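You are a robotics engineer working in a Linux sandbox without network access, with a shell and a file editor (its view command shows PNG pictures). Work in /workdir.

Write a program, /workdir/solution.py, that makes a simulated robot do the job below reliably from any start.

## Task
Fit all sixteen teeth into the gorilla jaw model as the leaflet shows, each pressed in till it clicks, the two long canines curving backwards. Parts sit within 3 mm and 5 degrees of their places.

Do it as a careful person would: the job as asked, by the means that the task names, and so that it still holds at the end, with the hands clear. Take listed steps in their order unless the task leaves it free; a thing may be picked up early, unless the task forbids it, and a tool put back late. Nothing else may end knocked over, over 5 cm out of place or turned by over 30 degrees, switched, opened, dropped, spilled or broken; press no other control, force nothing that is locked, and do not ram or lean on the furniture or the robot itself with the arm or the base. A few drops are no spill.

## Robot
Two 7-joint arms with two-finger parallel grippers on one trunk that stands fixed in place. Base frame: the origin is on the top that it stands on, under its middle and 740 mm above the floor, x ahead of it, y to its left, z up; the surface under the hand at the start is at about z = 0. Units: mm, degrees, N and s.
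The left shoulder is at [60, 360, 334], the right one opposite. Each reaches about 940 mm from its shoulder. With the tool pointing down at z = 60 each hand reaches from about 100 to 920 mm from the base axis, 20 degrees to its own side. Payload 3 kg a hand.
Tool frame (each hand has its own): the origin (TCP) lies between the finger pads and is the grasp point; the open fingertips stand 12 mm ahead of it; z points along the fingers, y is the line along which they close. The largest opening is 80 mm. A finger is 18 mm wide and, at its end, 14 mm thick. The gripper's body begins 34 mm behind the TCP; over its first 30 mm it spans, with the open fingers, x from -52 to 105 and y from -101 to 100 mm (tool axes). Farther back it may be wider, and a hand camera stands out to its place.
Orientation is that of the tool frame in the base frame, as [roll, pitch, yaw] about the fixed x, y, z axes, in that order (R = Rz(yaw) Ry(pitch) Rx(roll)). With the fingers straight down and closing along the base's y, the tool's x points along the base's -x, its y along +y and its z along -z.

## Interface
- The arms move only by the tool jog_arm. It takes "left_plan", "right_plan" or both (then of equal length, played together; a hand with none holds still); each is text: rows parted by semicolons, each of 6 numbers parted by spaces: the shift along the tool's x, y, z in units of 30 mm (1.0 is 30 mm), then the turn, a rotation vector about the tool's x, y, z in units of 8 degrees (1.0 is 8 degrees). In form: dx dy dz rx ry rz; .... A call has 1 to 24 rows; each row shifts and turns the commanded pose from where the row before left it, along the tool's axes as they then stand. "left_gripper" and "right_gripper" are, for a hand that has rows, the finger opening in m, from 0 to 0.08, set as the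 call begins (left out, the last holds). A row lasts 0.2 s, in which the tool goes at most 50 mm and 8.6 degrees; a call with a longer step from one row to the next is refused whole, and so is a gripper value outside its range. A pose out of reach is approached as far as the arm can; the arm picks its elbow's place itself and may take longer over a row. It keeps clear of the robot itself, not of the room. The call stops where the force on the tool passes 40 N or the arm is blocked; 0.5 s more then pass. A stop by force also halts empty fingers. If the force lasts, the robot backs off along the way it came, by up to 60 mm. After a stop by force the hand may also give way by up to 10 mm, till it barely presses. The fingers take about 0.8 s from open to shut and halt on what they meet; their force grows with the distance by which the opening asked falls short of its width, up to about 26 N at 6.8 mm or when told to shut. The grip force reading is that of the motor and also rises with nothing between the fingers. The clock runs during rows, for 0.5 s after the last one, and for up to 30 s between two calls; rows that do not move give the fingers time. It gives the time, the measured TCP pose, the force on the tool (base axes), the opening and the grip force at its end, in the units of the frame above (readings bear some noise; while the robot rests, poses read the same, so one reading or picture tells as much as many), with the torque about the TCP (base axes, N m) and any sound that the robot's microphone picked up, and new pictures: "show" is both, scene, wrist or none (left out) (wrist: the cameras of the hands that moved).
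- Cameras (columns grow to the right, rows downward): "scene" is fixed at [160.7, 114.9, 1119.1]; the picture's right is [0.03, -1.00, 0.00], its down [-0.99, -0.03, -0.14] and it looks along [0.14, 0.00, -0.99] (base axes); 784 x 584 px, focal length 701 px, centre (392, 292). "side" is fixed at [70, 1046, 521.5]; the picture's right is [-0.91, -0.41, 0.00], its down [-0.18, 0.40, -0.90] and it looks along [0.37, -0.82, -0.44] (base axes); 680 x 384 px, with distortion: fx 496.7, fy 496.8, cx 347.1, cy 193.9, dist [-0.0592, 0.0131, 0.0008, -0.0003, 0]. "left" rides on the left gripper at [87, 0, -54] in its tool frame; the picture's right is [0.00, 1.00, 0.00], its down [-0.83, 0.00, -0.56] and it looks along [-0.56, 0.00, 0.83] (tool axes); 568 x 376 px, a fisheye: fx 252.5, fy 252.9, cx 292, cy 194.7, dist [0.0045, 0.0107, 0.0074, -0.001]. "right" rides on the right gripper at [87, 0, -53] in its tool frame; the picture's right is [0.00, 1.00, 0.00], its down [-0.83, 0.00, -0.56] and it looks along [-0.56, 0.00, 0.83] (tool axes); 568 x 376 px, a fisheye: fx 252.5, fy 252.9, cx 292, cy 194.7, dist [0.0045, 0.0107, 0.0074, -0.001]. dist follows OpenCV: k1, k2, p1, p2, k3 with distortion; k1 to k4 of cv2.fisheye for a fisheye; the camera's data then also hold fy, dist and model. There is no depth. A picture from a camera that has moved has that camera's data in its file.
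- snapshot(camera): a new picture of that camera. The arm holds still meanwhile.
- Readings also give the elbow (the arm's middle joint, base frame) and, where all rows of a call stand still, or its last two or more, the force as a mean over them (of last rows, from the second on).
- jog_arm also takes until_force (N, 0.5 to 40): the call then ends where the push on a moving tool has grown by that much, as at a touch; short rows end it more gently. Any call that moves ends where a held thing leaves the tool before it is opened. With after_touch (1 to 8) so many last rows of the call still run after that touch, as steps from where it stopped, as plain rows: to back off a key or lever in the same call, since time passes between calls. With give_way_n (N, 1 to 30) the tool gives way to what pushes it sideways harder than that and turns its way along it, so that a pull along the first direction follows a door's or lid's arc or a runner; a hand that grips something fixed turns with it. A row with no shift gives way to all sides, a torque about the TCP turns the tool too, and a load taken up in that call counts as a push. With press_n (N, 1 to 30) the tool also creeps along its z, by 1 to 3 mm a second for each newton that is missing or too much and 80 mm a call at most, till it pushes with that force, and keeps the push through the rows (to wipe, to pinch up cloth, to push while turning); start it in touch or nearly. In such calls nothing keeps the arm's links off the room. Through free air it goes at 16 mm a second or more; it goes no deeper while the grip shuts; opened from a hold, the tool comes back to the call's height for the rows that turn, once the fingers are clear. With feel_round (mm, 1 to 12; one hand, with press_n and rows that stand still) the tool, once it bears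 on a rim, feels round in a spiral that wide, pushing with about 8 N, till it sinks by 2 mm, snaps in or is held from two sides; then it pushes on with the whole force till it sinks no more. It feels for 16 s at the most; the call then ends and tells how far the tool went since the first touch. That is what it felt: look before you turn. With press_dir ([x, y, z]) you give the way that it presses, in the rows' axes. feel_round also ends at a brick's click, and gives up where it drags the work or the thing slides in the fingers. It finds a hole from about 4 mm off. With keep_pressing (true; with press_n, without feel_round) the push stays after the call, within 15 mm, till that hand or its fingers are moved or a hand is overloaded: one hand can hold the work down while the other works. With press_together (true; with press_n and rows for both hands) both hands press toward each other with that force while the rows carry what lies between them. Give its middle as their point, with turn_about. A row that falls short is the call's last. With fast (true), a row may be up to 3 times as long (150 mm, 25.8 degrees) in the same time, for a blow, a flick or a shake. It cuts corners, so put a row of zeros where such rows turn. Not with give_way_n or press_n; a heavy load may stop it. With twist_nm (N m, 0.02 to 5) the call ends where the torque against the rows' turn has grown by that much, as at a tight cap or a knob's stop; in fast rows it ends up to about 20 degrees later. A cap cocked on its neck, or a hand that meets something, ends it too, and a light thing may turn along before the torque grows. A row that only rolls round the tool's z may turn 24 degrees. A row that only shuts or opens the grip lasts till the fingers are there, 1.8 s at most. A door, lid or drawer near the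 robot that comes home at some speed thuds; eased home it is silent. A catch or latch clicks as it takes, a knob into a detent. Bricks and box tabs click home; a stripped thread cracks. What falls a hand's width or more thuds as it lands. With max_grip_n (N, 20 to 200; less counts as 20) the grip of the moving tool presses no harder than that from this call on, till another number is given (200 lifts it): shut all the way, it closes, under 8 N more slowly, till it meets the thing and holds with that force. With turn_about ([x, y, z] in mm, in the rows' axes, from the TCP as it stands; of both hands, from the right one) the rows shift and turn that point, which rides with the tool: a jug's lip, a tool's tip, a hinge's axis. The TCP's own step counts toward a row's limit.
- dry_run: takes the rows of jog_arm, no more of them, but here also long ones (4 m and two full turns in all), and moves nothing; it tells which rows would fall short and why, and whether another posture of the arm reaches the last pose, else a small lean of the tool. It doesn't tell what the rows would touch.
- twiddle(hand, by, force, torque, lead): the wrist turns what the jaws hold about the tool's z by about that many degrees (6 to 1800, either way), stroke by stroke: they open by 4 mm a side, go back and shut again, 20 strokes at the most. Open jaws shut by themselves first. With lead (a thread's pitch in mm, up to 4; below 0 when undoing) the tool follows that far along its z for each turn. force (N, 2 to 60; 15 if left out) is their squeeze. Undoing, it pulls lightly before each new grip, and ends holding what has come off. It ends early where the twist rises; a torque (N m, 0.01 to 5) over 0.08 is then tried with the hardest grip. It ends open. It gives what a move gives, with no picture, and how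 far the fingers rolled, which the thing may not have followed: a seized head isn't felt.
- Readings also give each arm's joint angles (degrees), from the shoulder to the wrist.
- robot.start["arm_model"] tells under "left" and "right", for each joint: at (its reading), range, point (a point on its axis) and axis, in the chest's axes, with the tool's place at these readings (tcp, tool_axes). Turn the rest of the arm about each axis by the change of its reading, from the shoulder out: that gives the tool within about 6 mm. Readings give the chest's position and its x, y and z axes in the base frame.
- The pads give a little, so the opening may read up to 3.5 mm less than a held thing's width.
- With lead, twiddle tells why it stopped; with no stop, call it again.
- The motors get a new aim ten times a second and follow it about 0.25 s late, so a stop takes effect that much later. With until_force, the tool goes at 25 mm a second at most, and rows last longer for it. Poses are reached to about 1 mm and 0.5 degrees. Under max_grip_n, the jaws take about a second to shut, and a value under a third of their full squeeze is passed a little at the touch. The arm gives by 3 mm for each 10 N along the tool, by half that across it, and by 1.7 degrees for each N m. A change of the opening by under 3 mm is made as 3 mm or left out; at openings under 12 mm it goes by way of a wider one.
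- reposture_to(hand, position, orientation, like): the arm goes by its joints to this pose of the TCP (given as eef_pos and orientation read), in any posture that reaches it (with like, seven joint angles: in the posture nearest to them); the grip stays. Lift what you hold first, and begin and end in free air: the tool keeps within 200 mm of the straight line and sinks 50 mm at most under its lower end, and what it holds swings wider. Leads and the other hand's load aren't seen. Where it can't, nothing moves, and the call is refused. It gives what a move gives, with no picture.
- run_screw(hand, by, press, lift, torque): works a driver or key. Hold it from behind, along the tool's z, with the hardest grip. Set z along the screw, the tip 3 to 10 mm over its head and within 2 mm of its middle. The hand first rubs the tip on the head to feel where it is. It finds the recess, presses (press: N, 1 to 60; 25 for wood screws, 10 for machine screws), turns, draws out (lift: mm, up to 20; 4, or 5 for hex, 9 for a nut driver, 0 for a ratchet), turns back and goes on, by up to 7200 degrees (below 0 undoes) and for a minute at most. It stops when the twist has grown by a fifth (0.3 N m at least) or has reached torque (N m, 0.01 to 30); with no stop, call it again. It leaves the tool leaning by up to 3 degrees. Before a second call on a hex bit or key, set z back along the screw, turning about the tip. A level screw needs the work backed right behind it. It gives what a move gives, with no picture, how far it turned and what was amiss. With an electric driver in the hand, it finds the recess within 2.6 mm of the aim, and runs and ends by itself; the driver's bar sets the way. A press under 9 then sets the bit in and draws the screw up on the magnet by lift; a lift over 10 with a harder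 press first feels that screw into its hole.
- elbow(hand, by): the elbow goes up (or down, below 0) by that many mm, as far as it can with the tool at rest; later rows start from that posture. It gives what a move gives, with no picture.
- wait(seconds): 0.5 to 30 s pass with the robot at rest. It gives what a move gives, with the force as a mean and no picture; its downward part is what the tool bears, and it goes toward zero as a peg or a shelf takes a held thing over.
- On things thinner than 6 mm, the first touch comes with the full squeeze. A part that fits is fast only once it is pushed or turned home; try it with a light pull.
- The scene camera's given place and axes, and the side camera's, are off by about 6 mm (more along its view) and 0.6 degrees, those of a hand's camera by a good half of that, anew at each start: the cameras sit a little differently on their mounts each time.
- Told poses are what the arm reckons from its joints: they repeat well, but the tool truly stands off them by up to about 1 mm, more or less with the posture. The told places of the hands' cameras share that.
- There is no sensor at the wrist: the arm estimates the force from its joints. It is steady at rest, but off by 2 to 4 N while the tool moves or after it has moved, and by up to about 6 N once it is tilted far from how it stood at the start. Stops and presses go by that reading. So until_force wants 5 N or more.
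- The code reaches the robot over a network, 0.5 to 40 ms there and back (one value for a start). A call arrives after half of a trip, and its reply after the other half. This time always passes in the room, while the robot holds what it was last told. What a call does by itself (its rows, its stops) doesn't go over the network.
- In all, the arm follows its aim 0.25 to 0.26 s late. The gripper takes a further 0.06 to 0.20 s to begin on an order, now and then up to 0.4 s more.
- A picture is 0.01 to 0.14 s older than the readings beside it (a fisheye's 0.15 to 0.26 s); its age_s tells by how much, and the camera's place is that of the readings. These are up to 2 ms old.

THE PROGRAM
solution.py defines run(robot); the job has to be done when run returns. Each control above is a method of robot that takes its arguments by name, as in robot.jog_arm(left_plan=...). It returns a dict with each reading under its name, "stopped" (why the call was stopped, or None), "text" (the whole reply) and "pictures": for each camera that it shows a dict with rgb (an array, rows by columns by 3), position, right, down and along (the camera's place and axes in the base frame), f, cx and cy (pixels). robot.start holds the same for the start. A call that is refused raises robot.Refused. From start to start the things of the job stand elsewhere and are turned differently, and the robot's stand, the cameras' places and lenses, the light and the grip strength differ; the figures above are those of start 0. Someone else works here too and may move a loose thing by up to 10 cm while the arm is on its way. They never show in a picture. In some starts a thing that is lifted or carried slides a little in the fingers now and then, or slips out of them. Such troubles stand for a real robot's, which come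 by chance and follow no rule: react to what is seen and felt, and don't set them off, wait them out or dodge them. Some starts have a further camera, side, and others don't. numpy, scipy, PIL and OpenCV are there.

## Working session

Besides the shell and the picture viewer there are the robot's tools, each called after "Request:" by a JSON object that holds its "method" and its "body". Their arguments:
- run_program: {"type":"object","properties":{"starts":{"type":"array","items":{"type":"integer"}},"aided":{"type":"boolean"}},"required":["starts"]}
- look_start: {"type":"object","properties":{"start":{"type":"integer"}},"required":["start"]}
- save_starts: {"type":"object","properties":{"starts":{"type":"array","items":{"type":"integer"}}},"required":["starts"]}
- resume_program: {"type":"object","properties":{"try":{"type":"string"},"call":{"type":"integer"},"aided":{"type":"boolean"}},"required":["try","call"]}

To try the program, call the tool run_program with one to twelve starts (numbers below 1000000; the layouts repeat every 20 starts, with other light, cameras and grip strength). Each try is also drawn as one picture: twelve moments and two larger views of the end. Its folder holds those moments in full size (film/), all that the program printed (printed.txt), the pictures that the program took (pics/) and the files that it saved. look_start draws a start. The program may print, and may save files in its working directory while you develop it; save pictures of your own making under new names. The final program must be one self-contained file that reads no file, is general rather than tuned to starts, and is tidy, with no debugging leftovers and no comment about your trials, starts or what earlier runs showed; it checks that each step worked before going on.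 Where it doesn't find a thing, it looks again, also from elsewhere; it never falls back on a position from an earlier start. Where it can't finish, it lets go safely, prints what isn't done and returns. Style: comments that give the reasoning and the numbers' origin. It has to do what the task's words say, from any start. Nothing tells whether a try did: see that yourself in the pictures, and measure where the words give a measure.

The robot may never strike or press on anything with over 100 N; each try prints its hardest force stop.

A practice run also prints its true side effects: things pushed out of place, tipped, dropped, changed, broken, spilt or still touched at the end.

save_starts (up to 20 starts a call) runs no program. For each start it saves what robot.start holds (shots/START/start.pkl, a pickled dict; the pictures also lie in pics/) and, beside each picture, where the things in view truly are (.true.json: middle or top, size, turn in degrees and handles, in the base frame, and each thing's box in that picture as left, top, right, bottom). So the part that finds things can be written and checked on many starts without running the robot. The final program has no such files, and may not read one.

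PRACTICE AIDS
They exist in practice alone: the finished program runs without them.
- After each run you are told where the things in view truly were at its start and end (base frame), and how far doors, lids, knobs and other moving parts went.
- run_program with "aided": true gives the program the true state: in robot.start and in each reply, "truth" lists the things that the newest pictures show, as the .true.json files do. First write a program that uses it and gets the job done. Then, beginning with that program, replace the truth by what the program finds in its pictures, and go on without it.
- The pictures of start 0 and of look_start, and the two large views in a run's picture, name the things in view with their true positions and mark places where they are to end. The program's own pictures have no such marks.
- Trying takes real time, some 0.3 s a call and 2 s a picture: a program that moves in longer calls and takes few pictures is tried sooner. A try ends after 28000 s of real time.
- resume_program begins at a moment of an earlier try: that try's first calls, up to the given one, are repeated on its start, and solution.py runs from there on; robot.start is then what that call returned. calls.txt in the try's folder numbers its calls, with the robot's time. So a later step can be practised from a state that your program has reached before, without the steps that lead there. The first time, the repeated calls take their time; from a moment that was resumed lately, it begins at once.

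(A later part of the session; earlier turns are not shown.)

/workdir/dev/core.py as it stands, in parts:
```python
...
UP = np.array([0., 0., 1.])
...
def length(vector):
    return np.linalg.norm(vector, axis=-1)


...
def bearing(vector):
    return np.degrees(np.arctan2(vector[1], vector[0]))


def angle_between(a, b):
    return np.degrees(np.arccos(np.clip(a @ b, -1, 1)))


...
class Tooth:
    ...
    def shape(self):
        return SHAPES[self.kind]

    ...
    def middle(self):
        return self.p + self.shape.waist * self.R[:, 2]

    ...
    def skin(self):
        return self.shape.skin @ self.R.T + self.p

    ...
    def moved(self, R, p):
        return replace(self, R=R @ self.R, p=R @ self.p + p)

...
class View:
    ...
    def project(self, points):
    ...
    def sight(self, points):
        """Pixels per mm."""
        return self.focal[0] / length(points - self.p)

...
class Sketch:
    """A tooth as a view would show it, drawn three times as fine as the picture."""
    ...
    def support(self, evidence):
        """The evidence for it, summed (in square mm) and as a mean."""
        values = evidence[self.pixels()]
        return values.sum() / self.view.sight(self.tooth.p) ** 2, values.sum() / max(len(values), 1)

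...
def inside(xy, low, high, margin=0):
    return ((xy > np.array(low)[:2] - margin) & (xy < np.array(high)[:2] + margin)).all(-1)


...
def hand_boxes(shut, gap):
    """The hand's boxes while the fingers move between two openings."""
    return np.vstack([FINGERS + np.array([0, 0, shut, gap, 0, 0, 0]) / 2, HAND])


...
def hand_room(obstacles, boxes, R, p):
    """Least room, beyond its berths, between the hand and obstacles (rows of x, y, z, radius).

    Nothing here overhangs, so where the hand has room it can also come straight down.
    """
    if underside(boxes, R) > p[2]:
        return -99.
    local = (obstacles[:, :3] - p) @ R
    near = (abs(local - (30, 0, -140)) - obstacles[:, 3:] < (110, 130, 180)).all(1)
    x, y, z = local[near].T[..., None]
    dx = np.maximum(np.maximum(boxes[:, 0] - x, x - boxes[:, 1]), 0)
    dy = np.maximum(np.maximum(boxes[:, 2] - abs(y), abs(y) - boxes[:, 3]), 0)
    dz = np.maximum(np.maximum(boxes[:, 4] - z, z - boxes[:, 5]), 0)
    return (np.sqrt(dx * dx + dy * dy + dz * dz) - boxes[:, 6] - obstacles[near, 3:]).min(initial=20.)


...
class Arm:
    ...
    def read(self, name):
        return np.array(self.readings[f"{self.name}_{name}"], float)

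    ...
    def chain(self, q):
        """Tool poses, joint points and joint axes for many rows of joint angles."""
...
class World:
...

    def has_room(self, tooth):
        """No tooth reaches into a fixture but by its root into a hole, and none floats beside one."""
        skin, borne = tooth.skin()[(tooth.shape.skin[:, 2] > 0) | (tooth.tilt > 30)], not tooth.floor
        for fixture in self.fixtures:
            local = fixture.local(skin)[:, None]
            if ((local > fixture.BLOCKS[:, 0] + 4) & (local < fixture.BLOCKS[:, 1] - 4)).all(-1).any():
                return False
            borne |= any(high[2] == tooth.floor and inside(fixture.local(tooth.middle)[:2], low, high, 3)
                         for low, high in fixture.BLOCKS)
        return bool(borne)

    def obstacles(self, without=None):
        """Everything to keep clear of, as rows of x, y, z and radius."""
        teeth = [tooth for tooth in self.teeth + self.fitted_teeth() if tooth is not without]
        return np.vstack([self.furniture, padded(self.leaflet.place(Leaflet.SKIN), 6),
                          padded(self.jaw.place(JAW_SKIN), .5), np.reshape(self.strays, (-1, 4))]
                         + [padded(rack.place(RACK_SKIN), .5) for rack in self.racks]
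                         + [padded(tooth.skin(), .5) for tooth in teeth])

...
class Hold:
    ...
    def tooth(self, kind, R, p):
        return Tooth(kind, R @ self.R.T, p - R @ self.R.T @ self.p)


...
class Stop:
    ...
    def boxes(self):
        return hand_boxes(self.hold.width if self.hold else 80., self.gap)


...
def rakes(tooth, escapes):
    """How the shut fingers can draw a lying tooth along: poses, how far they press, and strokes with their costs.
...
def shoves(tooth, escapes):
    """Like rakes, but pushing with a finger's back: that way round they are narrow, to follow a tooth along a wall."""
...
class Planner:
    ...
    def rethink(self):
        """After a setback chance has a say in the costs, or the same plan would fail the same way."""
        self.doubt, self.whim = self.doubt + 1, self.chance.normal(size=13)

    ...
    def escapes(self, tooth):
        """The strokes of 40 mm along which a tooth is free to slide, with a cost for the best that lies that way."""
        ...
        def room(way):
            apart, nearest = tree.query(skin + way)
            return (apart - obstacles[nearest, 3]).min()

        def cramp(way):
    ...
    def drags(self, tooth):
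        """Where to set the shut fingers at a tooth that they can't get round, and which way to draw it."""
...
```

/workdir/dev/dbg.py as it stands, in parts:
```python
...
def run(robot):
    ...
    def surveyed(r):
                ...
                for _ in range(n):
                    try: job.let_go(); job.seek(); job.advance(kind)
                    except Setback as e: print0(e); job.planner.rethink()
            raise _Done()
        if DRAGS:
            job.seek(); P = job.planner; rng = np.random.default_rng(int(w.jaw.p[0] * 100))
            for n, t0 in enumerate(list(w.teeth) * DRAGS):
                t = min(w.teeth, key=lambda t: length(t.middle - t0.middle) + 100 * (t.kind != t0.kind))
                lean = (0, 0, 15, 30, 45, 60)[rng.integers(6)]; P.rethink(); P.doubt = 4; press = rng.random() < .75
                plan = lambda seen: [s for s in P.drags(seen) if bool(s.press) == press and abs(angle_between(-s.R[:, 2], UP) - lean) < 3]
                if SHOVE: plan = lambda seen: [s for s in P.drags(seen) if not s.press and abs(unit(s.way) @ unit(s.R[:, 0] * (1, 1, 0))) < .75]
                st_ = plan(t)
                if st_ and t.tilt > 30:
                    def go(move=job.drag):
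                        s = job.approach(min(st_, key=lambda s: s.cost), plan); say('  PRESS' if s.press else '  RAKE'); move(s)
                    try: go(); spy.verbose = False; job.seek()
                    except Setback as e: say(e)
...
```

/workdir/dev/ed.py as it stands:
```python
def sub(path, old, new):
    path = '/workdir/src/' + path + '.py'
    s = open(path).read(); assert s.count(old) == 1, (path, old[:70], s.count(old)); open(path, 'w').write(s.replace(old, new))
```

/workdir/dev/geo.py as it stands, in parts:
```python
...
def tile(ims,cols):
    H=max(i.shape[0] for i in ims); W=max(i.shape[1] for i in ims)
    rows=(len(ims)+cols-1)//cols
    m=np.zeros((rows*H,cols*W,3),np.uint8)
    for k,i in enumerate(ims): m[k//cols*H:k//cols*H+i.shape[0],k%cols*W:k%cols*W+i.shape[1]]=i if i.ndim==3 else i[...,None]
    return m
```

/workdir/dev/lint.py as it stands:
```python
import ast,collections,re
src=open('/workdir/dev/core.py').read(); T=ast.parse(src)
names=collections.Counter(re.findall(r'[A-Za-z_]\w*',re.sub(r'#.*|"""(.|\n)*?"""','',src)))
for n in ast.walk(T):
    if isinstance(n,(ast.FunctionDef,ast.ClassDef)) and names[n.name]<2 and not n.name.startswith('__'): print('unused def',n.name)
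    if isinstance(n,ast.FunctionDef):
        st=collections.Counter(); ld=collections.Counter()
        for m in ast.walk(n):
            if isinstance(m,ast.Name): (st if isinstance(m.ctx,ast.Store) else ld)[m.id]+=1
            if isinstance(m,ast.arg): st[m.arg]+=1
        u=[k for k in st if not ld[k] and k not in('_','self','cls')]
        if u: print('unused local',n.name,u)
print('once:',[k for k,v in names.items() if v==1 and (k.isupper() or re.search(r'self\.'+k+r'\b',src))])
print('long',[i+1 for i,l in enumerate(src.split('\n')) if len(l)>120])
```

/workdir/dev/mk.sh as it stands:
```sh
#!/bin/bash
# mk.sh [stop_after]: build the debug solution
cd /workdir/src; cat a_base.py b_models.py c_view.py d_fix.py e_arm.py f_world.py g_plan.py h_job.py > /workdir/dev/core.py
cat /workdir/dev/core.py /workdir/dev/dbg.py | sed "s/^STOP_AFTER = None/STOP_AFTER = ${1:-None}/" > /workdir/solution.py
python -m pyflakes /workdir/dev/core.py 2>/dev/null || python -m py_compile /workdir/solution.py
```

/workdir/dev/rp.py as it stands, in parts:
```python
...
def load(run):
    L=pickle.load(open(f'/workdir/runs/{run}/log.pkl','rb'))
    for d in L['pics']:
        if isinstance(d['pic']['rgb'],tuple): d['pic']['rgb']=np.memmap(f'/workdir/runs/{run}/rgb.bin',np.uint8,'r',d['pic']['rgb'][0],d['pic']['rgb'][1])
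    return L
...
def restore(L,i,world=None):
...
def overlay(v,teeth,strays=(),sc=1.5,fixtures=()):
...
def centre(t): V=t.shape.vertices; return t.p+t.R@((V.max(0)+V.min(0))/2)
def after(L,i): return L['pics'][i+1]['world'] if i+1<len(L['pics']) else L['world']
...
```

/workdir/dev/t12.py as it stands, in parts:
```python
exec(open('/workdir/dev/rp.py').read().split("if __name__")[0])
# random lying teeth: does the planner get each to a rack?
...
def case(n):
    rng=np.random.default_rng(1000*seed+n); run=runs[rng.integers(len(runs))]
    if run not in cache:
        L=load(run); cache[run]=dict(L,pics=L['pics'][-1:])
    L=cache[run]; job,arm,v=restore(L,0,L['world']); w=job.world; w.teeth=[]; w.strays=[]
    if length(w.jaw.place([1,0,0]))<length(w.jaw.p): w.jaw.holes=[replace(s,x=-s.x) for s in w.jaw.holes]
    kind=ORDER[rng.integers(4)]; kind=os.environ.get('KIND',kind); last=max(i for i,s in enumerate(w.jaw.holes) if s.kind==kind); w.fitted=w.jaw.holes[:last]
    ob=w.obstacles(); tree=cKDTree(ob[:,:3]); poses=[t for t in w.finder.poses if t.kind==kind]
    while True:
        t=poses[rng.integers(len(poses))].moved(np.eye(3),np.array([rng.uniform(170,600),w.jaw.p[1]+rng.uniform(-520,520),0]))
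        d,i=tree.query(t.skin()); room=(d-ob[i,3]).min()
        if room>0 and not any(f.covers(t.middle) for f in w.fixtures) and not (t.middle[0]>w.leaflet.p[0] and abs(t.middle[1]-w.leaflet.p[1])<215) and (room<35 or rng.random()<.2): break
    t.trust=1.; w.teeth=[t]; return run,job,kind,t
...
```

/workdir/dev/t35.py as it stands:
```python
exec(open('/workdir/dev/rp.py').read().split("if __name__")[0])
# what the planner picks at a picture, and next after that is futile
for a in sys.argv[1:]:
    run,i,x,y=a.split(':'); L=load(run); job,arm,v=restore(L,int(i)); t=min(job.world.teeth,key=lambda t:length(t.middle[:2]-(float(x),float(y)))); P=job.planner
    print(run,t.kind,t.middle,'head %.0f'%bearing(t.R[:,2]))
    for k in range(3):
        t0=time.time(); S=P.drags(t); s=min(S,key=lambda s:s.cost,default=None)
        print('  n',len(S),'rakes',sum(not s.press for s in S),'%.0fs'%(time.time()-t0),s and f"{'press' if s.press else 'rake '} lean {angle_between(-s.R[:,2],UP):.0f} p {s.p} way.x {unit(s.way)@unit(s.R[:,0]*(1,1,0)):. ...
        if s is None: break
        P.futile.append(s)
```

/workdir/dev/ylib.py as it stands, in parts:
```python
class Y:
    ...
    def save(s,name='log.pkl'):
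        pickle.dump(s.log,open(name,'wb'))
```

```bash
cd /workdir && python dev/t31.py 035 | cut -c1-150; grep -n -B8 -A3 "limit at" runs/035_start4/log.txt | cut -c1-260; grep -n "SETBACK\|come along\|no room" runs/035_start*/log.txt | cut -c1-160; bash dev/mk.sh
```

```text
035_start4 R m lean  0 Fz  2.2 along 0.3 way.x  0.3 hand 39 tooth 29 endF [2.3 1.1 4.7] 
035_start4 R m lean  0 Fz  2.9 along 0.8 way.x  0.3 hand 40 tooth 26 endF [-1.8  0.6  2.3] 
035_start4 R p lean  0 Fz  1.6 along 0.1 way.x  0.3 hand 39 tooth 33 endF [-1.5  0.2  1.3] 
035_start4 R m lean  0 Fz  2.5 along 0.8 way.x  0.3 hand 39 tooth 29 endF [-1.8 -1.4  0.5] 
035_start4 R p lean 15 Fz  2.1 along 0.8 way.x -0.7 hand 39 tooth 27 endF [-0.3 -0.5  1.4] 
035_start4 R i lean  0 Fz  0.9 along 1.0 way.x  0.3 hand 39 tooth 35 endF [ 0.9  0.2 -0.1] 
035_start4 R c lean  0 Fz  1.1 along 0.4 way.x  0.0 hand 40 tooth 33 endF [-1.1 -0.6  2.9] 
035_start4 R i lean  0 Fz -0.8 along 0.6 way.x  0.3 hand 39 tooth 26 endF [ 0.  -0.2  0.5] 
035_start4 R c lean  0 Fz  0.7 along 0.0 way.x -0.0 hand 40 tooth 32 endF [-1.6 -0.8  0.2] 
035_start4 R p lean  0 Fz  2.3 along 0.8 way.x -0.3 hand 39 tooth  1 endF [-0.5  1.2  3.8] 
035_start4 R i lean  0 Fz  0.9 along 0.1 way.x  0.3 hand 39 tooth  1 endF [-1.   2.3  0.7] 
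035_start4 R p lean  0 Fz  1.0 along 0.5 way.x -0.3 hand 39 tooth 32 endF [-0.6  0.7  0.6] 
035_start4 R m lean  0 Fz  0.8 along 1.0 way.x -0.2 hand 39 tooth 34 endF [-0.1  1.2  1.5] 
035_start4 R i lean  0 Fz  1.5 along 0.4 way.x -0.3 hand 39 tooth  0 endF [0.1 0.9 1.8] 
035_start6 R p lean  0 Fz  0.5 along 0.7 way.x  0.3 hand 40 tooth 33 endF [ 2.1 -0.5  1.4] 
035_start6 R m lean 15 Fz  0.7 along 1.0 way.x -0.7 hand 40 tooth 26 endF [1.2 0.6 1.2] 
035_start6 R m lean 30 Fz  1.1 along 0.8 way.x -0.7 hand 38 tooth 23 endF [-1.   3.7  7.1] 
035_start6 R i lean  0 Fz  0.7 along 0.7 way.x -0.3 hand 39 tooth 26 endF [ 1.7 -0.6 -0.6] 
035_start6 R p lean  0 Fz  1.2 along 1.0 way.x  0.3 hand 40 tooth 34 endF [ 1.8 -0.3  0.8] 
035_start6 R m lean  0 Fz  1.4 along 1.0 way.x -0.3 hand 39 tooth 30 endF [ 1.4 -0.2 -1. ] 
035_start6 R i lean  0 Fz  1.0 along 0.9 way.x -0.3 hand 39 tooth 25 endF [ 0.1  0.7 -0.4] 
035_start6 R m lean  0 Fz  1.0 along 0.8 way.x  0.3 hand 39 tooth 32 endF [-0.8 -0.5 -0.1] 
035_start6 R i lean  0 Fz  1.4 along 0.7 way.x  0.3 hand 38 tooth 31 endF [ 0.2 -1.4 -0.4] 
035_start6 R m lean  0 Fz  0.2 along 0.2 way.x -0.3 hand 39 tooth 28 endF [0.  1.5 0.8] 
035_start6 R m lean  0 Fz  0.1 along 0.5 way.x -0.3 hand 39 tooth 29 endF [-2.  -0.4 -0.4] 
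035_start6 R p lean  0 Fz  0.4 along 0.8 way.x -0.0 hand 40 tooth 26 endF [-1.3  1.4 -1.3] 
035_start6 R p lean  0 Fz -1.8 along 0.5 way.x  0.0 hand 40 tooth 37 endF [-0.9  1.  -1.5] 
236-== drag incisor mid=[ 458.7 -194.7    7.4] tilt=89 head=-113 floor=0.0 trust=0.90 fail=0 t=697 cpu=337 MB=340
237-   [229] reposture_to right p=[ 432.6 -188.1  145.1] F=[2.1 1.7 0.9] gap=80.0 heard=None stop=None
238-   [230] jog_arm right p=[ 432.5 -187.5   64.9] F=[ 1.  -0.2  2.3] gap=80.0 heard=None stop=None
239-   [231] pic 41 right
240-  refresh Rack True [-0.3  0.5  0.5] 0.00
241-   [232] jog_arm right p=[ 432.5 -187.5   64.8] F=[ 1.  -0.2  2.3] gap=0.0 heard=None stop=None
242-   [233] jog_arm right p=[ 431.5 -188.6   64.7] F=[1.2 0.3 2.3] gap=0.0 heard=None stop=None
243-  RAKE
244:   [234] jog_arm right p=[ 431.6 -188.9   40.5] F=[1.3 0.7 1.6] gap=1.8 heard=None stop=stopped in row 2 (right hand): the force on the tool passed its limit at 40 N (the readings are from after the stop); the commanded pose is now the measured one
245-   [235] jog_arm right p=[ 431.8 -188.6   41.6] F=[1.6 0.7 0.8] gap=0.0 heard=None stop=None
246-   [236] jog_arm right p=[ 431.7 -188.7   41.4] F=[1.5 0.6 0.9] gap=0.0 heard=None stop=None
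247-   [237] jog_arm right p=[ 469.6 -198.9   41. ] F=[-1.   2.3  0.7] gap=0.0 heard=None stop=None
runs/035_start4/log.txt:106:from close by, there is no room to take the molar
runs/035_start4/log.txt:235:the premolar didn't come along
runs/035_start4/log.txt:254:the incisor didn't come along
runs/035_start4/log.txt:316:the incisor didn't come along
runs/035_start6/log.txt:219:the canine didn't come along
runs/035_start6/log.txt:252:the incisor didn't come along
```

```bash
cd /workdir && cat > /tmp/e.py <<'E'
import sys; sys.path.insert(0,'/workdir/dev')
from ed import sub
sub('e_arm', '''    dx = np.maximum(np.maximum(boxes[:, 0] - x, x - boxes[:, 1]), 0)
    dy = np.maximum(np.maximum(boxes[:, 2] - abs(y), abs(y) - boxes[:, 3]), 0)
    dz = np.maximum(np.maximum(boxes[:, 4] - z, z - boxes[:, 5]), 0)
    return (np.sqrt(dx * dx + dy * dy + dz * dz) - boxes[:, 6] - obstacles[near, 3:]).min(initial=20.)
''', '''    out = np.array([np.maximum(boxes[:, i] - v, v - boxes[:, i + 1]) for i, v in ((0, x), (2, abs(y)), (4, z))])
    apart = np.sqrt(np.square(np.maximum(out, 0)).sum(0)) + np.minimum(out.max(0), 0)  # below 0 inside a box
    return (apart - boxes[:, 6] - obstacles[near, 3:]).min(initial=20.)
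''')
s=open('dev/dbg.py').read()
s=s.replace("P.rethink(); P.doubt = 4; press","P.rethink(); P.doubt = 4; P.daring = 0.; press",1)
open('dev/dbg.py','w').write(s)
E
python /tmp/e.py && bash dev/mk.sh && python dev/lint.py
export OMP_NUM_THREADS=1 OPENBLAS_NUM_THREADS=1
(timeout 560 python dev/t12.py 1 60 > /tmp/o1 2>&1 &  timeout 560 python dev/t12.py 5 52 > /tmp/o2 2>&1; wait); wc -l /tmp/o1 /tmp/o2; grep -v "^ok" /tmp/o1 /tmp/o2; grep -h "rake\|press" /tmp/o1 /tmp/o2
```

```text
once: ['INTER_LINEAR', 'MORPH_OPEN', 'DIST_L2', 'TM_CCORR']
long []
  43 /tmp/o1
  37 /tmp/o2
  80 total
/tmp/o1:FAIL 32 start6 canine [429. -51.] t96 h-120 ['rake0', 'rake0'] [374. -74.] 85s
/tmp/o2:FAIL 6 start4 canine [372. 257.] t96 h180 ['rake0'] [401. 264.] 59s
/tmp/o2:FAIL 25 start11 canine [576. 123.] t96 h105 [] [576. 123.] 49s
/tmp/o2:FAIL 35 start9 incisor [ 179. -346.] t116 h-45 [] [ 179. -346.] 18s
ok   0 start3 incisor [593. 323.] t116 h45 ['rake45', 'shift', 'stand'] 15s
ok   2 start8 premolar [491.  25.] t142 h15 ['press45', 'shift', 'stand'] 15s
ok   8 start5 molar [533.  16.] t180 h-75 ['press30', 'shift', 'stand'] 29s
ok   9 start9 molar [ 182. -333.] t66 h-60 ['press60', 'shift', 'stand'] 22s
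ok   20 start11 incisor [203. 277.] t116 h60 ['rake45', 'stand'] 10s
ok   25 start9 canine [430. 419.] t96 h-30 ['rake30', 'rake0', 'shift', 'stand'] 33s
ok   29 start7 canine [ 191. -316.] t96 h75 ['press60', 'shift', 'stand'] 15s
FAIL 32 start6 canine [429. -51.] t96 h-120 ['rake0', 'rake0'] [374. -74.] 85s
FAIL 6 start4 canine [372. 257.] t96 h180 ['rake0'] [401. 264.] 59s
ok   11 start2 incisor [475.  91.] t94 h-165 ['press30', 'shift', 'stand'] 21s
ok   16 start9 incisor [ 328. -174.] t116 h-135 ['rake0', 'shift', 'stand'] 15s
ok   20 start7 incisor [ 373. -331.] t86 h135 ['rake0', 'shift', 'stand'] 15s
ok   26 start1 incisor [576. 105.] t116 h-75 ['rake45', 'shift', 'stand'] 17s
ok   28 start9 canine [539. 135.] t105 h-90 ['press45', 'shift', 'stand'] 15s
ok   29 start7 premolar [414. 299.] t80 h75 ['rake0', 'shift', 'stand'] 41s
```

```bash
cd /workdir && cat > dev/t37.py <<'E'
import sys
A=sys.argv[1:]; ims=[]
src=open('/workdir/dev/t12.py').read().split("class Done")[0]
for a in A:
    s,n,x,y=a.split(':'); sys.argv=['x',s,'1']; exec(src); run,job,kind,t0=case(int(n)); w=job.world; P=job.planner
    t=t0.moved(np.eye(3),np.r_[float(x)-t0.middle[0],float(y)-t0.middle[1],0]); w.teeth=[t]
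    im=np.full((420,420,3),255.); ob=w.obstacles(t); c=t.middle
    uv=lambda p:(int(210-(p[1]-c[1])*1.5),int(210-(p[0]-c[0])*1.5))
    for o in ob[np.argsort(ob[:,2])]:
        if o[2]<130: cv2.circle(im,uv(o),max(int(o[3]*1.5),1),(min(o[2]*2.5,255),120,255-min(o[2]*2.5,255)),1)
    for p in t0.skin(): cv2.circle(im,uv(p),1,(190,190,190),-1)
    for p in t.skin(): cv2.circle(im,uv(p),1,(0,0,0),-1)
    for u in (t0,t):
      w.teeth=[u]
      for d in (0,2.2):
        P.daring=d; E=P.escapes(u); cand=[(R,p,pr,ways) for R,p,pr,ways in itertools.chain(rakes(u,E),shoves(u,E)) if ways]
        rooms=[hand_room(ob,hand_boxes(0,0),R,p) for R,p,_,_ in cand]; S=P.drags(u)
        print(a,kind,u.middle,'daring',d,'escapes',[(round(bearing(e[0])),round(e[1],1)) for e in E],'max room %.1f'%max(rooms,default=-99),'stops',len(S),[(s.press,round(angle_between(-s.R[:,2],UP)),round(bearing(s.way)),round(s.cost,1)) for s in sorted(S,key=lambda s:s.cost)[:5]])
    ims.append(im)
geo.save('/workdir/v/o.png',geo.tile(ims,3))
E
python dev/t37.py 1:32:374:-74 5:6:401:264
```

```text
1:32:374:-74 canine [428.6 -51.3  12.1] daring 0 escapes [(0, np.float64(6.0)), (15, np.float64(6.5)), (30, np.float64(6.5)), (45, np.float64(7.0)), (60, np.float64(7.0)), (75, np.float64(6.5)), (90, np.float64(7.0)), (105, np.float64(6.5)), (120, np.float64(7.0)), (135, np.float64(7.0)), (150, np.float64(6.5)), (165, np.float64(6.5)), (180, np.float64(6.5)), (-165, np.float64(6.0)), (-150, np.float64(7.0)), (-135, np.float64(7.0)), (-120, np.float64(7.0)), (-105, np.float64(7.0)), (-90, np.float64(7.0)), (-75, np.float64(7.0)), (-60, np.float64(7.0)), (-45, np.float64(4.5)), (-30, np.float64(4.5)), (-15, np.float64(6.5))] max room 19.1 stops 134 [(0.0, 0, -165, np.float64(7.3)), (0.0, 0, 0, np.float64(7.7)), (0.0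, 0, 0, np.float64(7.9)), (0.0, 0, -15, np.float64(8.0)), (0.0, 0, -165, np.float64(8.2))]
1:32:374:-74 canine [428.6 -51.3  12.1] daring 2.2 escapes [(0, np.float64(6.0)), (15, np.float64(6.5)), (30, np.float64(6.5)), (45, np.float64(7.0)), (60, np.float64(7.0)), (75, np.float64(6.5)), (90, np.float64(7.0)), (105, np.float64(6.5)), (120, np.float64(7.0)), (135, np.float64(7.0)), (150, np.float64(6.5)), (165, np.float64(6.5)), (180, np.float64(6.5)), (-165, np.float64(6.0)), (-150, np.float64(7.0)), (-135, np.float64(7.0)), (-120, np.float64(7.0)), (-105, np.float64(7.0)), (-90, np.float64(7.0)), (-75, np.float64(7.0)), (-60, np.float64(7.0)), (-45, np.float64(4.5)), (-30, np.float64(4.5)), (-15, np.float64(6.5))] max room 19.1 stops 251 [(0.0, 0, -30, np.float64(7.1)), (0.0, 0, -165, np.float64(7.3)), (0.0, 0, -165, np.float64(7.4)), (0.0, 0, 0, np.float64(7.7)), (0.0, 0, 0, np.float64(7.9))]
1:32:374:-74 canine [374.  -74.   12.1] daring 0 escapes [(0, np.float64(6.5)), (15, np.float64(7.0)), (30, np.float64(7.0)), (45, np.float64(6.5)), (60, np.float64(6.5)), (75, np.float64(6.5)), (90, np.float64(6.0)), (105, np.float64(6.0)), (120, np.float64(6.5)), (135, np.float64(5.5)), (150, np.float64(5.5)), (165, np.float64(4.5)), (180, np.float64(3.0)), (-165, np.float64(2.0)), (-150, np.float64(3.7)), (-135, np.float64(3.8)), (-120, np.float64(6.6)), (-105, np.float64(7.0)), (-90, np.float64(7.0)), (-75, np.float64(7.0)), (-60, np.float64(7.0)), (-45, np.float64(7.0)), (-30, np.float64(7.0)), (-15, np.float64(6.0))] max room 9.2 stops 0 []
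1:32:374:-74 canine [374.  -74.   12.1] daring 2.2 escapes [(0, np.float64(6.5)), (15, np.float64(7.0)), (30, np.float64(7.0)), (45, np.float64(6.5)), (60, np.float64(6.5)), (75, np.float64(6.5)), (90, np.float64(6.0)), (105, np.float64(6.0)), (120, np.float64(6.5)), (135, np.float64(5.5)), (150, np.float64(5.5)), (165, np.float64(4.5)), (180, np.float64(3.0)), (-165, np.float64(2.0)), (-150, np.float64(3.7)), (-135, np.float64(3.8)), (-120, np.float64(6.6)), (-105, np.float64(7.0)), (-90, np.float64(7.0)), (-75, np.float64(7.0)), (-60, np.float64(7.0)), (-45, np.float64(7.0)), (-30, np.float64(7.0)), (-15, np.float64(6.0))] max room 9.2 stops 0 []
5:6:401:264 canine [372.4 256.5  12.1] daring 0 escapes [(0, np.float64(3.0)), (15, np.float64(3.0)), (30, np.float64(6.0)), (45, np.float64(7.0)), (60, np.float64(7.0)), (75, np.float64(7.0)), (90, np.float64(7.4)), (105, np.float64(7.7)), (120, np.float64(8.0)), (135, np.float64(7.4)), (150, np.float64(7.9)), (165, np.float64(7.7)), (180, np.float64(6.5)), (-165, np.float64(5.1)), (-150, np.float64(5.9)), (-135, np.float64(6.1)), (-120, np.float64(5.2)), (-105, np.float64(5.5)), (-90, np.float64(6.0)), (-75, np.float64(5.5)), (-60, np.float64(5.0)), (-45, np.float64(6.5)), (-30, np.float64(6.0)), (-15, np.float64(4.0))] max room 11.7 stops 2 [(0.0, 0, 15, np.float64(7.1)), (0.0, 0, 15, np.float64(7.5))]
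5:6:401:264 canine [372.4 256.5  12.1] daring 2.2 escapes [(0, np.float64(3.0)), (15, np.float64(3.0)), (30, np.float64(6.0)), (45, np.float64(7.0)), (60, np.float64(7.0)), (75, np.float64(7.0)), (90, np.float64(7.4)), (105, np.float64(7.7)), (120, np.float64(8.0)), (135, np.float64(7.4)), (150, np.float64(7.9)), (165, np.float64(7.7)), (180, np.float64(6.5)), (-165, np.float64(5.1)), (-150, np.float64(5.9)), (-135, np.float64(6.1)), (-120, np.float64(5.2)), (-105, np.float64(5.5)), (-90, np.float64(6.0)), (-75, np.float64(5.5)), (-60, np.float64(5.0)), (-45, np.float64(6.5)), (-30, np.float64(6.0)), (-15, np.float64(4.0))] max room 11.7 stops 2 [(0.0, 0, 15, np.float64(7.1)), (0.0, 0, 15, np.float64(7.5))]
5:6:401:264 canine [401.  264.   12.1] daring 0 escapes [(0, np.float64(3.0)), (15, np.float64(3.0)), (30, np.float64(3.0)), (45, np.float64(3.0)), (60, np.float64(7.0)), (75, np.float64(7.0)), (90, np.float64(7.0)), (105, np.float64(7.0)), (120, np.float64(7.1)), (135, np.float64(7.3)), (150, np.float64(7.5)), (165, np.float64(6.2)), (180, np.float64(6.0)), (-165, np.float64(5.4)), (-150, np.float64(6.1)), (-135, np.float64(6.0)), (-120, np.float64(6.5)), (-105, np.float64(6.5)), (-90, np.float64(6.0)), (-75, np.float64(5.5)), (-60, np.float64(5.5)), (-45, np.float64(5.5)), (-30, np.float64(5.0)), (-15, np.float64(3.0))] max room 4.3 stops 0 []
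5:6:401:264 canine [401.  264.   12.1] daring 2.2 escapes [(0, np.float64(3.0)), (15, np.float64(3.0)), (30, np.float64(3.0)), (45, np.float64(3.0)), (60, np.float64(7.0)), (75, np.float64(7.0)), (90, np.float64(7.0)), (105, np.float64(7.0)), (120, np.float64(7.1)), (135, np.float64(7.3)), (150, np.float64(7.5)), (165, np.float64(6.2)), (180, np.float64(6.0)), (-165, np.float64(5.4)), (-150, np.float64(6.1)), (-135, np.float64(6.0)), (-120, np.float64(6.5)), (-105, np.float64(6.5)), (-90, np.float64(6.0)), (-75, np.float64(5.5)), (-60, np.float64(5.5)), (-45, np.float64(5.5)), (-30, np.float64(5.0)), (-15, np.float64(3.0))] max room 4.3 stops 0 []
```

View /workdir/v/o.png

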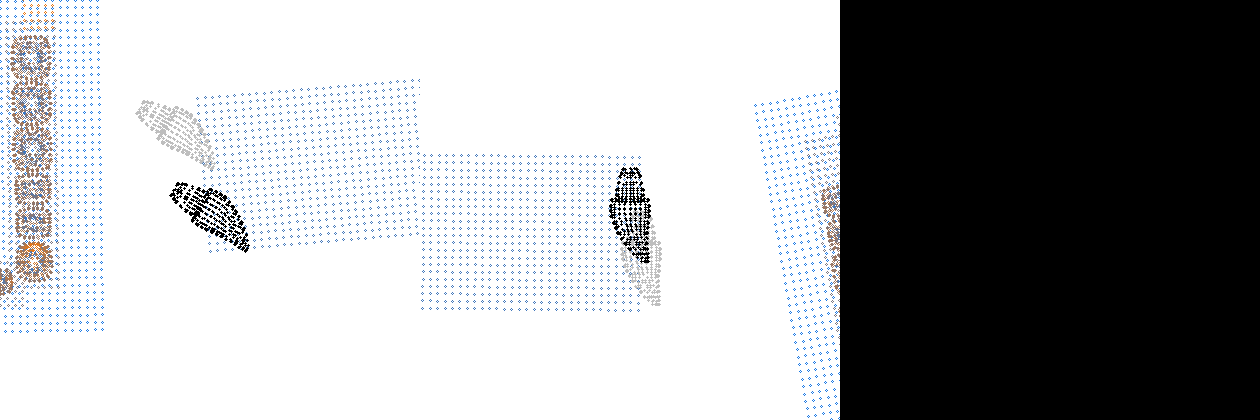

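```bash
cd /workdir && cat > /tmp/e.py <<'E'
import sys; sys.path.insert(0,'/workdir/dev')
from ed import sub
sub('f_world', '''    def has_room(self, tooth):
        """No tooth reaches into a fixture but by its root into a hole, and none floats beside one."""
        skin, borne = tooth.skin()[(tooth.shape.skin[:, 2] > 0) | (tooth.tilt > 30)], not tooth.floor
        for fixture in self.fixtures:
            local = fixture.local(skin)[:, None]
            if ((local > fixture.BLOCKS[:, 0] + 4) & (local < fixture.BLOCKS[:, 1] - 4)).all(-1).any():
                return False
            borne |= any(high[2] == tooth.floor and inside(fixture.local(tooth.middle)[:2], low, high, 3)
                         for low, high in fixture.BLOCKS)
        return bool(borne)
''', '''    def depth(self, points):
        """How far inside the jaw or a rack the deepest of these points lies."""
        return max(np.minimum(local - low, high - local).min(1).max()
                   for fixture in self.fixtures for local in [fixture.local(points)] for low, high in fixture.BLOCKS)

    def has_room(self, tooth):
        """No tooth reaches into a fixture but by its root into a hole, and none floats beside one."""
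        borne = any(high[2] == tooth.floor and inside(fixture.local(tooth.middle)[:2], low, high, 3)
                    for fixture in self.fixtures for low, high in fixture.BLOCKS)
        skin = tooth.skin()[(tooth.shape.skin[:, 2] > 0) | (tooth.tilt > 30)]
        return (borne or not tooth.floor) and self.depth(skin) <= 4
''')
sub('g_plan', '''            return (apart - obstacles[nearest, 3]).min()
''', '''            return min((apart - obstacles[nearest, 3]).min(), -self.world.depth(skin + way))
''')
s=open('dev/t12.py').read()
s=s.replace("if room>0 and not any(","if room>0 and w.depth(t.skin())<0 and not any(",1)
open('dev/t12.py','w').write(s)
E
python /tmp/e.py && bash dev/mk.sh && python dev/lint.py
export OMP_NUM_THREADS=1 OPENBLAS_NUM_THREADS=1
python dev/t35.py 034_start64:79:459:-195 034_start83:87:323:387 034_start73:18:468:102 034_start76:85:180:344 034_start50:18:283:247 034_start86:18:492:-30 034_start50:22:363:230 034_start59:18:361:92 034_start88:18:298:285 | cut -c1-130 | grep -A1 "^034" | grep -v "^--"
nohup python dev/t12.py 1 90 > /tmp/o1 2>&1 &
nohup python dev/t12.py 5 90 > /tmp/o2 2>&1 &
sleep 400; wc -l /tmp/o1 /tmp/o2; grep -v "^ok" /tmp/o1 /tmp/o2
```

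```text
once: ['INTER_LINEAR', 'MORPH_OPEN', 'DIST_L2', 'TM_CCORR']
long []
034_start64 incisor [ 458.7 -195.2    7. ] head -114
  n 32 rakes 32 2s rake  lean 0 p [ 462.7 -156.2   15. ] way.x 0.0 along 0.9 way [ -0. -40.   0.] cost 5.8
034_start83 incisor [323.3 386.7   7.6] head 82
  n 17 rakes 8 4s rake  lean 30 p [316.1 404.2  23.2] way.x -0.7 along 0.9 way [ 10.4 -38.6   0. ] cost 11.7
034_start73 incisor [468.4 102.2   7.6] head 38
  n 4 rakes 0 2s press lean 45 p [471.8 105.1  28.7] way.x -1.0 along 0.4 way [-10.4  38.6   0. ] cost 15.7
034_start76 incisor [180.3 343.8   7.7] head -108
  n 4 rakes 0 2s press lean 60 p [182.9 337.3  27. ] way.x -1.0 along 0.2 way [ 34.6 -20.    0. ] cost 17.0
034_start50 molar [283.1 247.2  13.7] head -86
  n 61 rakes 17 7s rake  lean 0 p [290.6 223.8  15. ] way.x -0.9 along 0.7 way [-28.3  28.3   0. ] cost 8.7
034_start86 canine [491.6 -30.   12.2] head 31
  n 58 rakes 0 1s press lean 0 p [491.9 -33.3  34.4] way.x 0.9 along 1.0 way [-38.6 -10.4   0. ] cost 10.1
034_start50 incisor [363.  229.5   8.4] head -16
  n 47 rakes 14 2s rake  lean 0 p [321.  229.5  15. ] way.x 0.0 along 1.0 way [40.  0.  0.] cost 9.4
034_start59 incisor [361.   92.4   8.5] head 25
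  n 50 rakes 0 3s press lean 30 p [360.2  86.7  28.6] way.x -1.0 along 0.4 way [ 0. 40.  0.] cost 13.7
034_start88 canine [297.5 284.9  12. ] head 139
  n 6 rakes 0 2s press lean 0 p [300.3 282.7  34.6] way.x -0.5 along 1.0 way [ 28.3 -28.3   0. ] cost 12.8
  31 /tmp/o1
  40 /tmp/o2
  71 total
/tmp/o2:FAIL 35 start9 incisor [ 179. -346.] t116 h-45 [] [ 179. -346.] 17s
```

```bash
cd /workdir; wc -l /tmp/o1 /tmp/o2; grep -v "^ok" /tmp/o1 /tmp/o2; cat > dev/t38.py <<'E'
exec(open('/workdir/dev/rp.py').read().split("if __name__")[0])
ims=[]
for a in sys.argv[1:]:
    run,x,y=a.split(':'); L=load(run); P=np.array([float(x),float(y)])
    for i,d in enumerate(L['pics']):
        A=after(L,i)
        T=[Tooth(*t) for t in (A['teeth'] if A else [])]; T=[t for t in T if length(t.middle[:2]-P)<8]
        if T:
            job,arm,v=restore(L,i,A); t=T[0]; u=v.project(t.middle); print(a,i,t.kind,'trust %.2f'%t.trust,'sight %.2f'%v.sight(t.p),u,'support %.2f'%Sketch(v,t).support(v.evidence)[1])
            im=overlay(v,T,[],.8); cv2.circle(im,(int(u[0]*.8),int(u[1]*.8)),28,(255,0,0),1); ims.append(im); break
geo.save('/workdir/v/o.png',geo.tile(ims,3))
E
python dev/t38.py 034_start59:473:-580 034_start59:270:-593 034_start59:610:-427 034_start86:748:568 034_start86:774:480 034_start50:301:-439
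```

```text
   90 /tmp/o1
   90 /tmp/o2
  180 total
/tmp/o1:FAIL 39 start7 canine [497.   6.] t96 h60 ['press0', 'press0', 'press0', 'press0', 'press0', 'press0', 'press0', 'press0', 'press0', 'press0', 'rake0', 'rake0'] [467. -46.] 170s
/tmp/o1:FAIL 85 start7 canine [477.  23.] t96 h-105 ['press0', 'rake0', 'press0', 'rake0', 'press0', 'press0', 'rake0', 'rake0', 'press0', 'rake0', 'press0', 'press0'] [500.  16.] 167s
/tmp/o2:FAIL 35 start9 incisor [ 179. -346.] t116 h-45 [] [ 179. -346.] 17s
034_start59:473:-580 79 canine trust 0.01 sight 0.86 [ 64.9 340.1] support 0.28
034_start59:270:-593 89 canine trust 0.02 sight 0.95 [519.9 339.3] support 0.27
034_start59:610:-427 89 canine trust 0.01 sight 0.95 [ 67. 341.] support 0.36
034_start86:748:568 54 canine trust 0.04 sight 0.90 [ 56. 338.] support 0.25
034_start86:774:480 79 canine trust 0.03 sight 0.92 [ 61.5 340.3] support 0.45
034_start50:301:-439 91 canine trust 0.00 sight 0.96 [ 68.4 341.1] support 0.41
```

View /workdir/v/o.png

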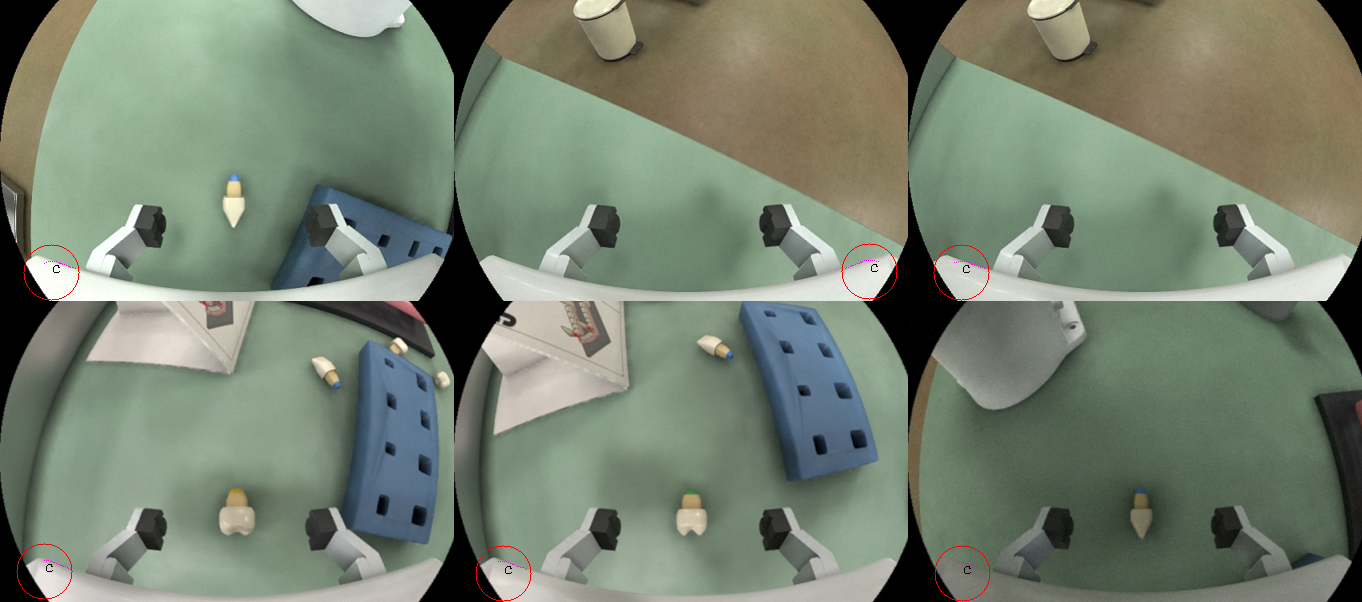

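```bash
cd /workdir && cat > /tmp/e.py <<'E'
import sys; sys.path.insert(0,'/workdir/dev')
from ed import sub
sub('c_view', '''        if self.fisheye is not None:  # the image circle's rim, and the hand's body at the bottom
            inside &= (length(uv - self.centre) < 275 - margin) & (uv[..., 1] < .9 * height - margin)
''', '''        if self.fisheye is not None:  # the image circle's rim, and the hand's body, which curves up in the corners
            body = .9 * height - ((uv[..., 0] - self.centre[0]) / 110) ** 4
            inside &= (length(uv - self.centre) < 275 - margin) & (uv[..., 1] < body - margin)
''')
E
python /tmp/e.py && bash dev/mk.sh && python dev/lint.py
cat > dev/t39.py <<'E'
import sys
A=sys.argv[1:]; ims=[]
src=open('/workdir/dev/t12.py').read().split("class Done")[0]
for a in A:
    s,n=a.split(':'); sys.argv=['x',s,'1']; exec(src); run,job,kind,t=case(int(n)); w=job.world; P=job.planner
    im=np.full((520,620,3),255.); ob=w.obstacles(t); c=t.middle
    uv=lambda p:(int(310-(p[1]-c[1])*1.3),int(260-(p[0]-c[0])*1.3))
    for o in ob[np.argsort(ob[:,2])]:
        if o[2]<130: cv2.circle(im,uv(o),max(int(o[3]*1.3),1),(min(o[2]*2.5,255),120,255-min(o[2]*2.5,255)),1)
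    for p in t.skin(): cv2.circle(im,uv(p),1,(0,0,0),-1)
    for k in range(8):
        S=P.drags(t); s=min(S,key=lambda s:s.cost,default=None)
        if s is None: break
        best={}
        for x in sorted(S,key=lambda s:-s.cost): best[round(bearing(x.way))]=round(float(x.cost),1)
        print(a,t.middle[:2],'->',round(bearing(s.way)),best,flush=True)
        cv2.arrowedLine(im,uv(t.middle),uv(t.middle+.75*s.way),(255,0,0),1); t=t.moved(np.eye(3),.75*s.way); w.teeth=[t]
    ims.append(im)
geo.save('/workdir/v/o.png',geo.tile(ims,2))
E
python dev/t39.py 1:39 1:85 | cut -c1-250
```

```text
once: ['INTER_LINEAR', 'MORPH_OPEN', 'DIST_L2', 'TM_CCORR']
long []
1:39 [497.1   5.5] -> -120 {180: 13.7, -165: 13.2, 90: 12.1, -90: 13.1, 105: 12.7, -135: 11.4, -150: 12.1, -120: 10.9}
1:39 [482.1 -20.5] -> -120 {105: 17.8, 90: 13.1, -105: 12.9, 75: 11.4, -120: 10.9, 60: 10.9}
1:39 [467.1 -46.4] -> 60 {-60: 13.7, -75: 12.1, -45: 14.4, 90: 12.6, 75: 11.4, -90: 11.5, 60: 10.9, -105: 11.9}
1:39 [482.1 -20.5] -> -120 {105: 17.8, 90: 13.1, -105: 12.9, 75: 11.4, -120: 10.9, 60: 10.9}
1:39 [467.1 -46.4] -> 60 {-60: 13.7, -75: 12.1, -45: 14.4, 90: 12.6, 75: 11.4, -90: 11.5, 60: 10.9, -105: 11.9}
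1:39 [482.1 -20.5] -> -120 {105: 17.8, 90: 13.1, -105: 12.9, 75: 11.4, -120: 10.9, 60: 10.9}
1:39 [467.1 -46.4] -> 60 {-60: 13.7, -75: 12.1, -45: 14.4, 90: 12.6, 75: 11.4, -90: 11.5, 60: 10.9, -105: 11.9}
1:39 [482.1 -20.5] -> -120 {105: 17.8, 90: 13.1, -105: 12.9, 75: 11.4, -120: 10.9, 60: 10.9}
1:85 [476.6  23.2] -> 75 {-60: 14.8, 60: 11.4, -105: 10.6, 75: 10.1}
1:85 [484.3  52.1] -> -90 {105: 12.7, 90: 11.9, -105: 9.7, 75: 9.9, -90: 8.2}
1:85 [484.3  22.1] -> 75 {105: 13.4, -90: 12.4, 90: 10.9, -105: 10.9, 75: 10.9}
1:85 [492.1  51.1] -> -90 {75: 10.5, -105: 10.5, 90: 11.9, -90: 8.7}
1:85 [492.1  21.1] -> 75 {90: 11.4, 75: 10.9, -105: 10.9}
1:85 [499.8  50.1] -> 120 {120: 10.6, -105: 10.8, -90: 10.7}
1:85 [484.8  76.1] -> -75 {135: 18.9, 75: 10.9, 90: 9.4, -90: 8.1, -105: 9.4, -75: 8.1, 105: 8.6}
1:85 [492.6  47.1] -> -90 {75: 10.5, -105: 10.5, 90: 11.9, -90: 8.7}
```

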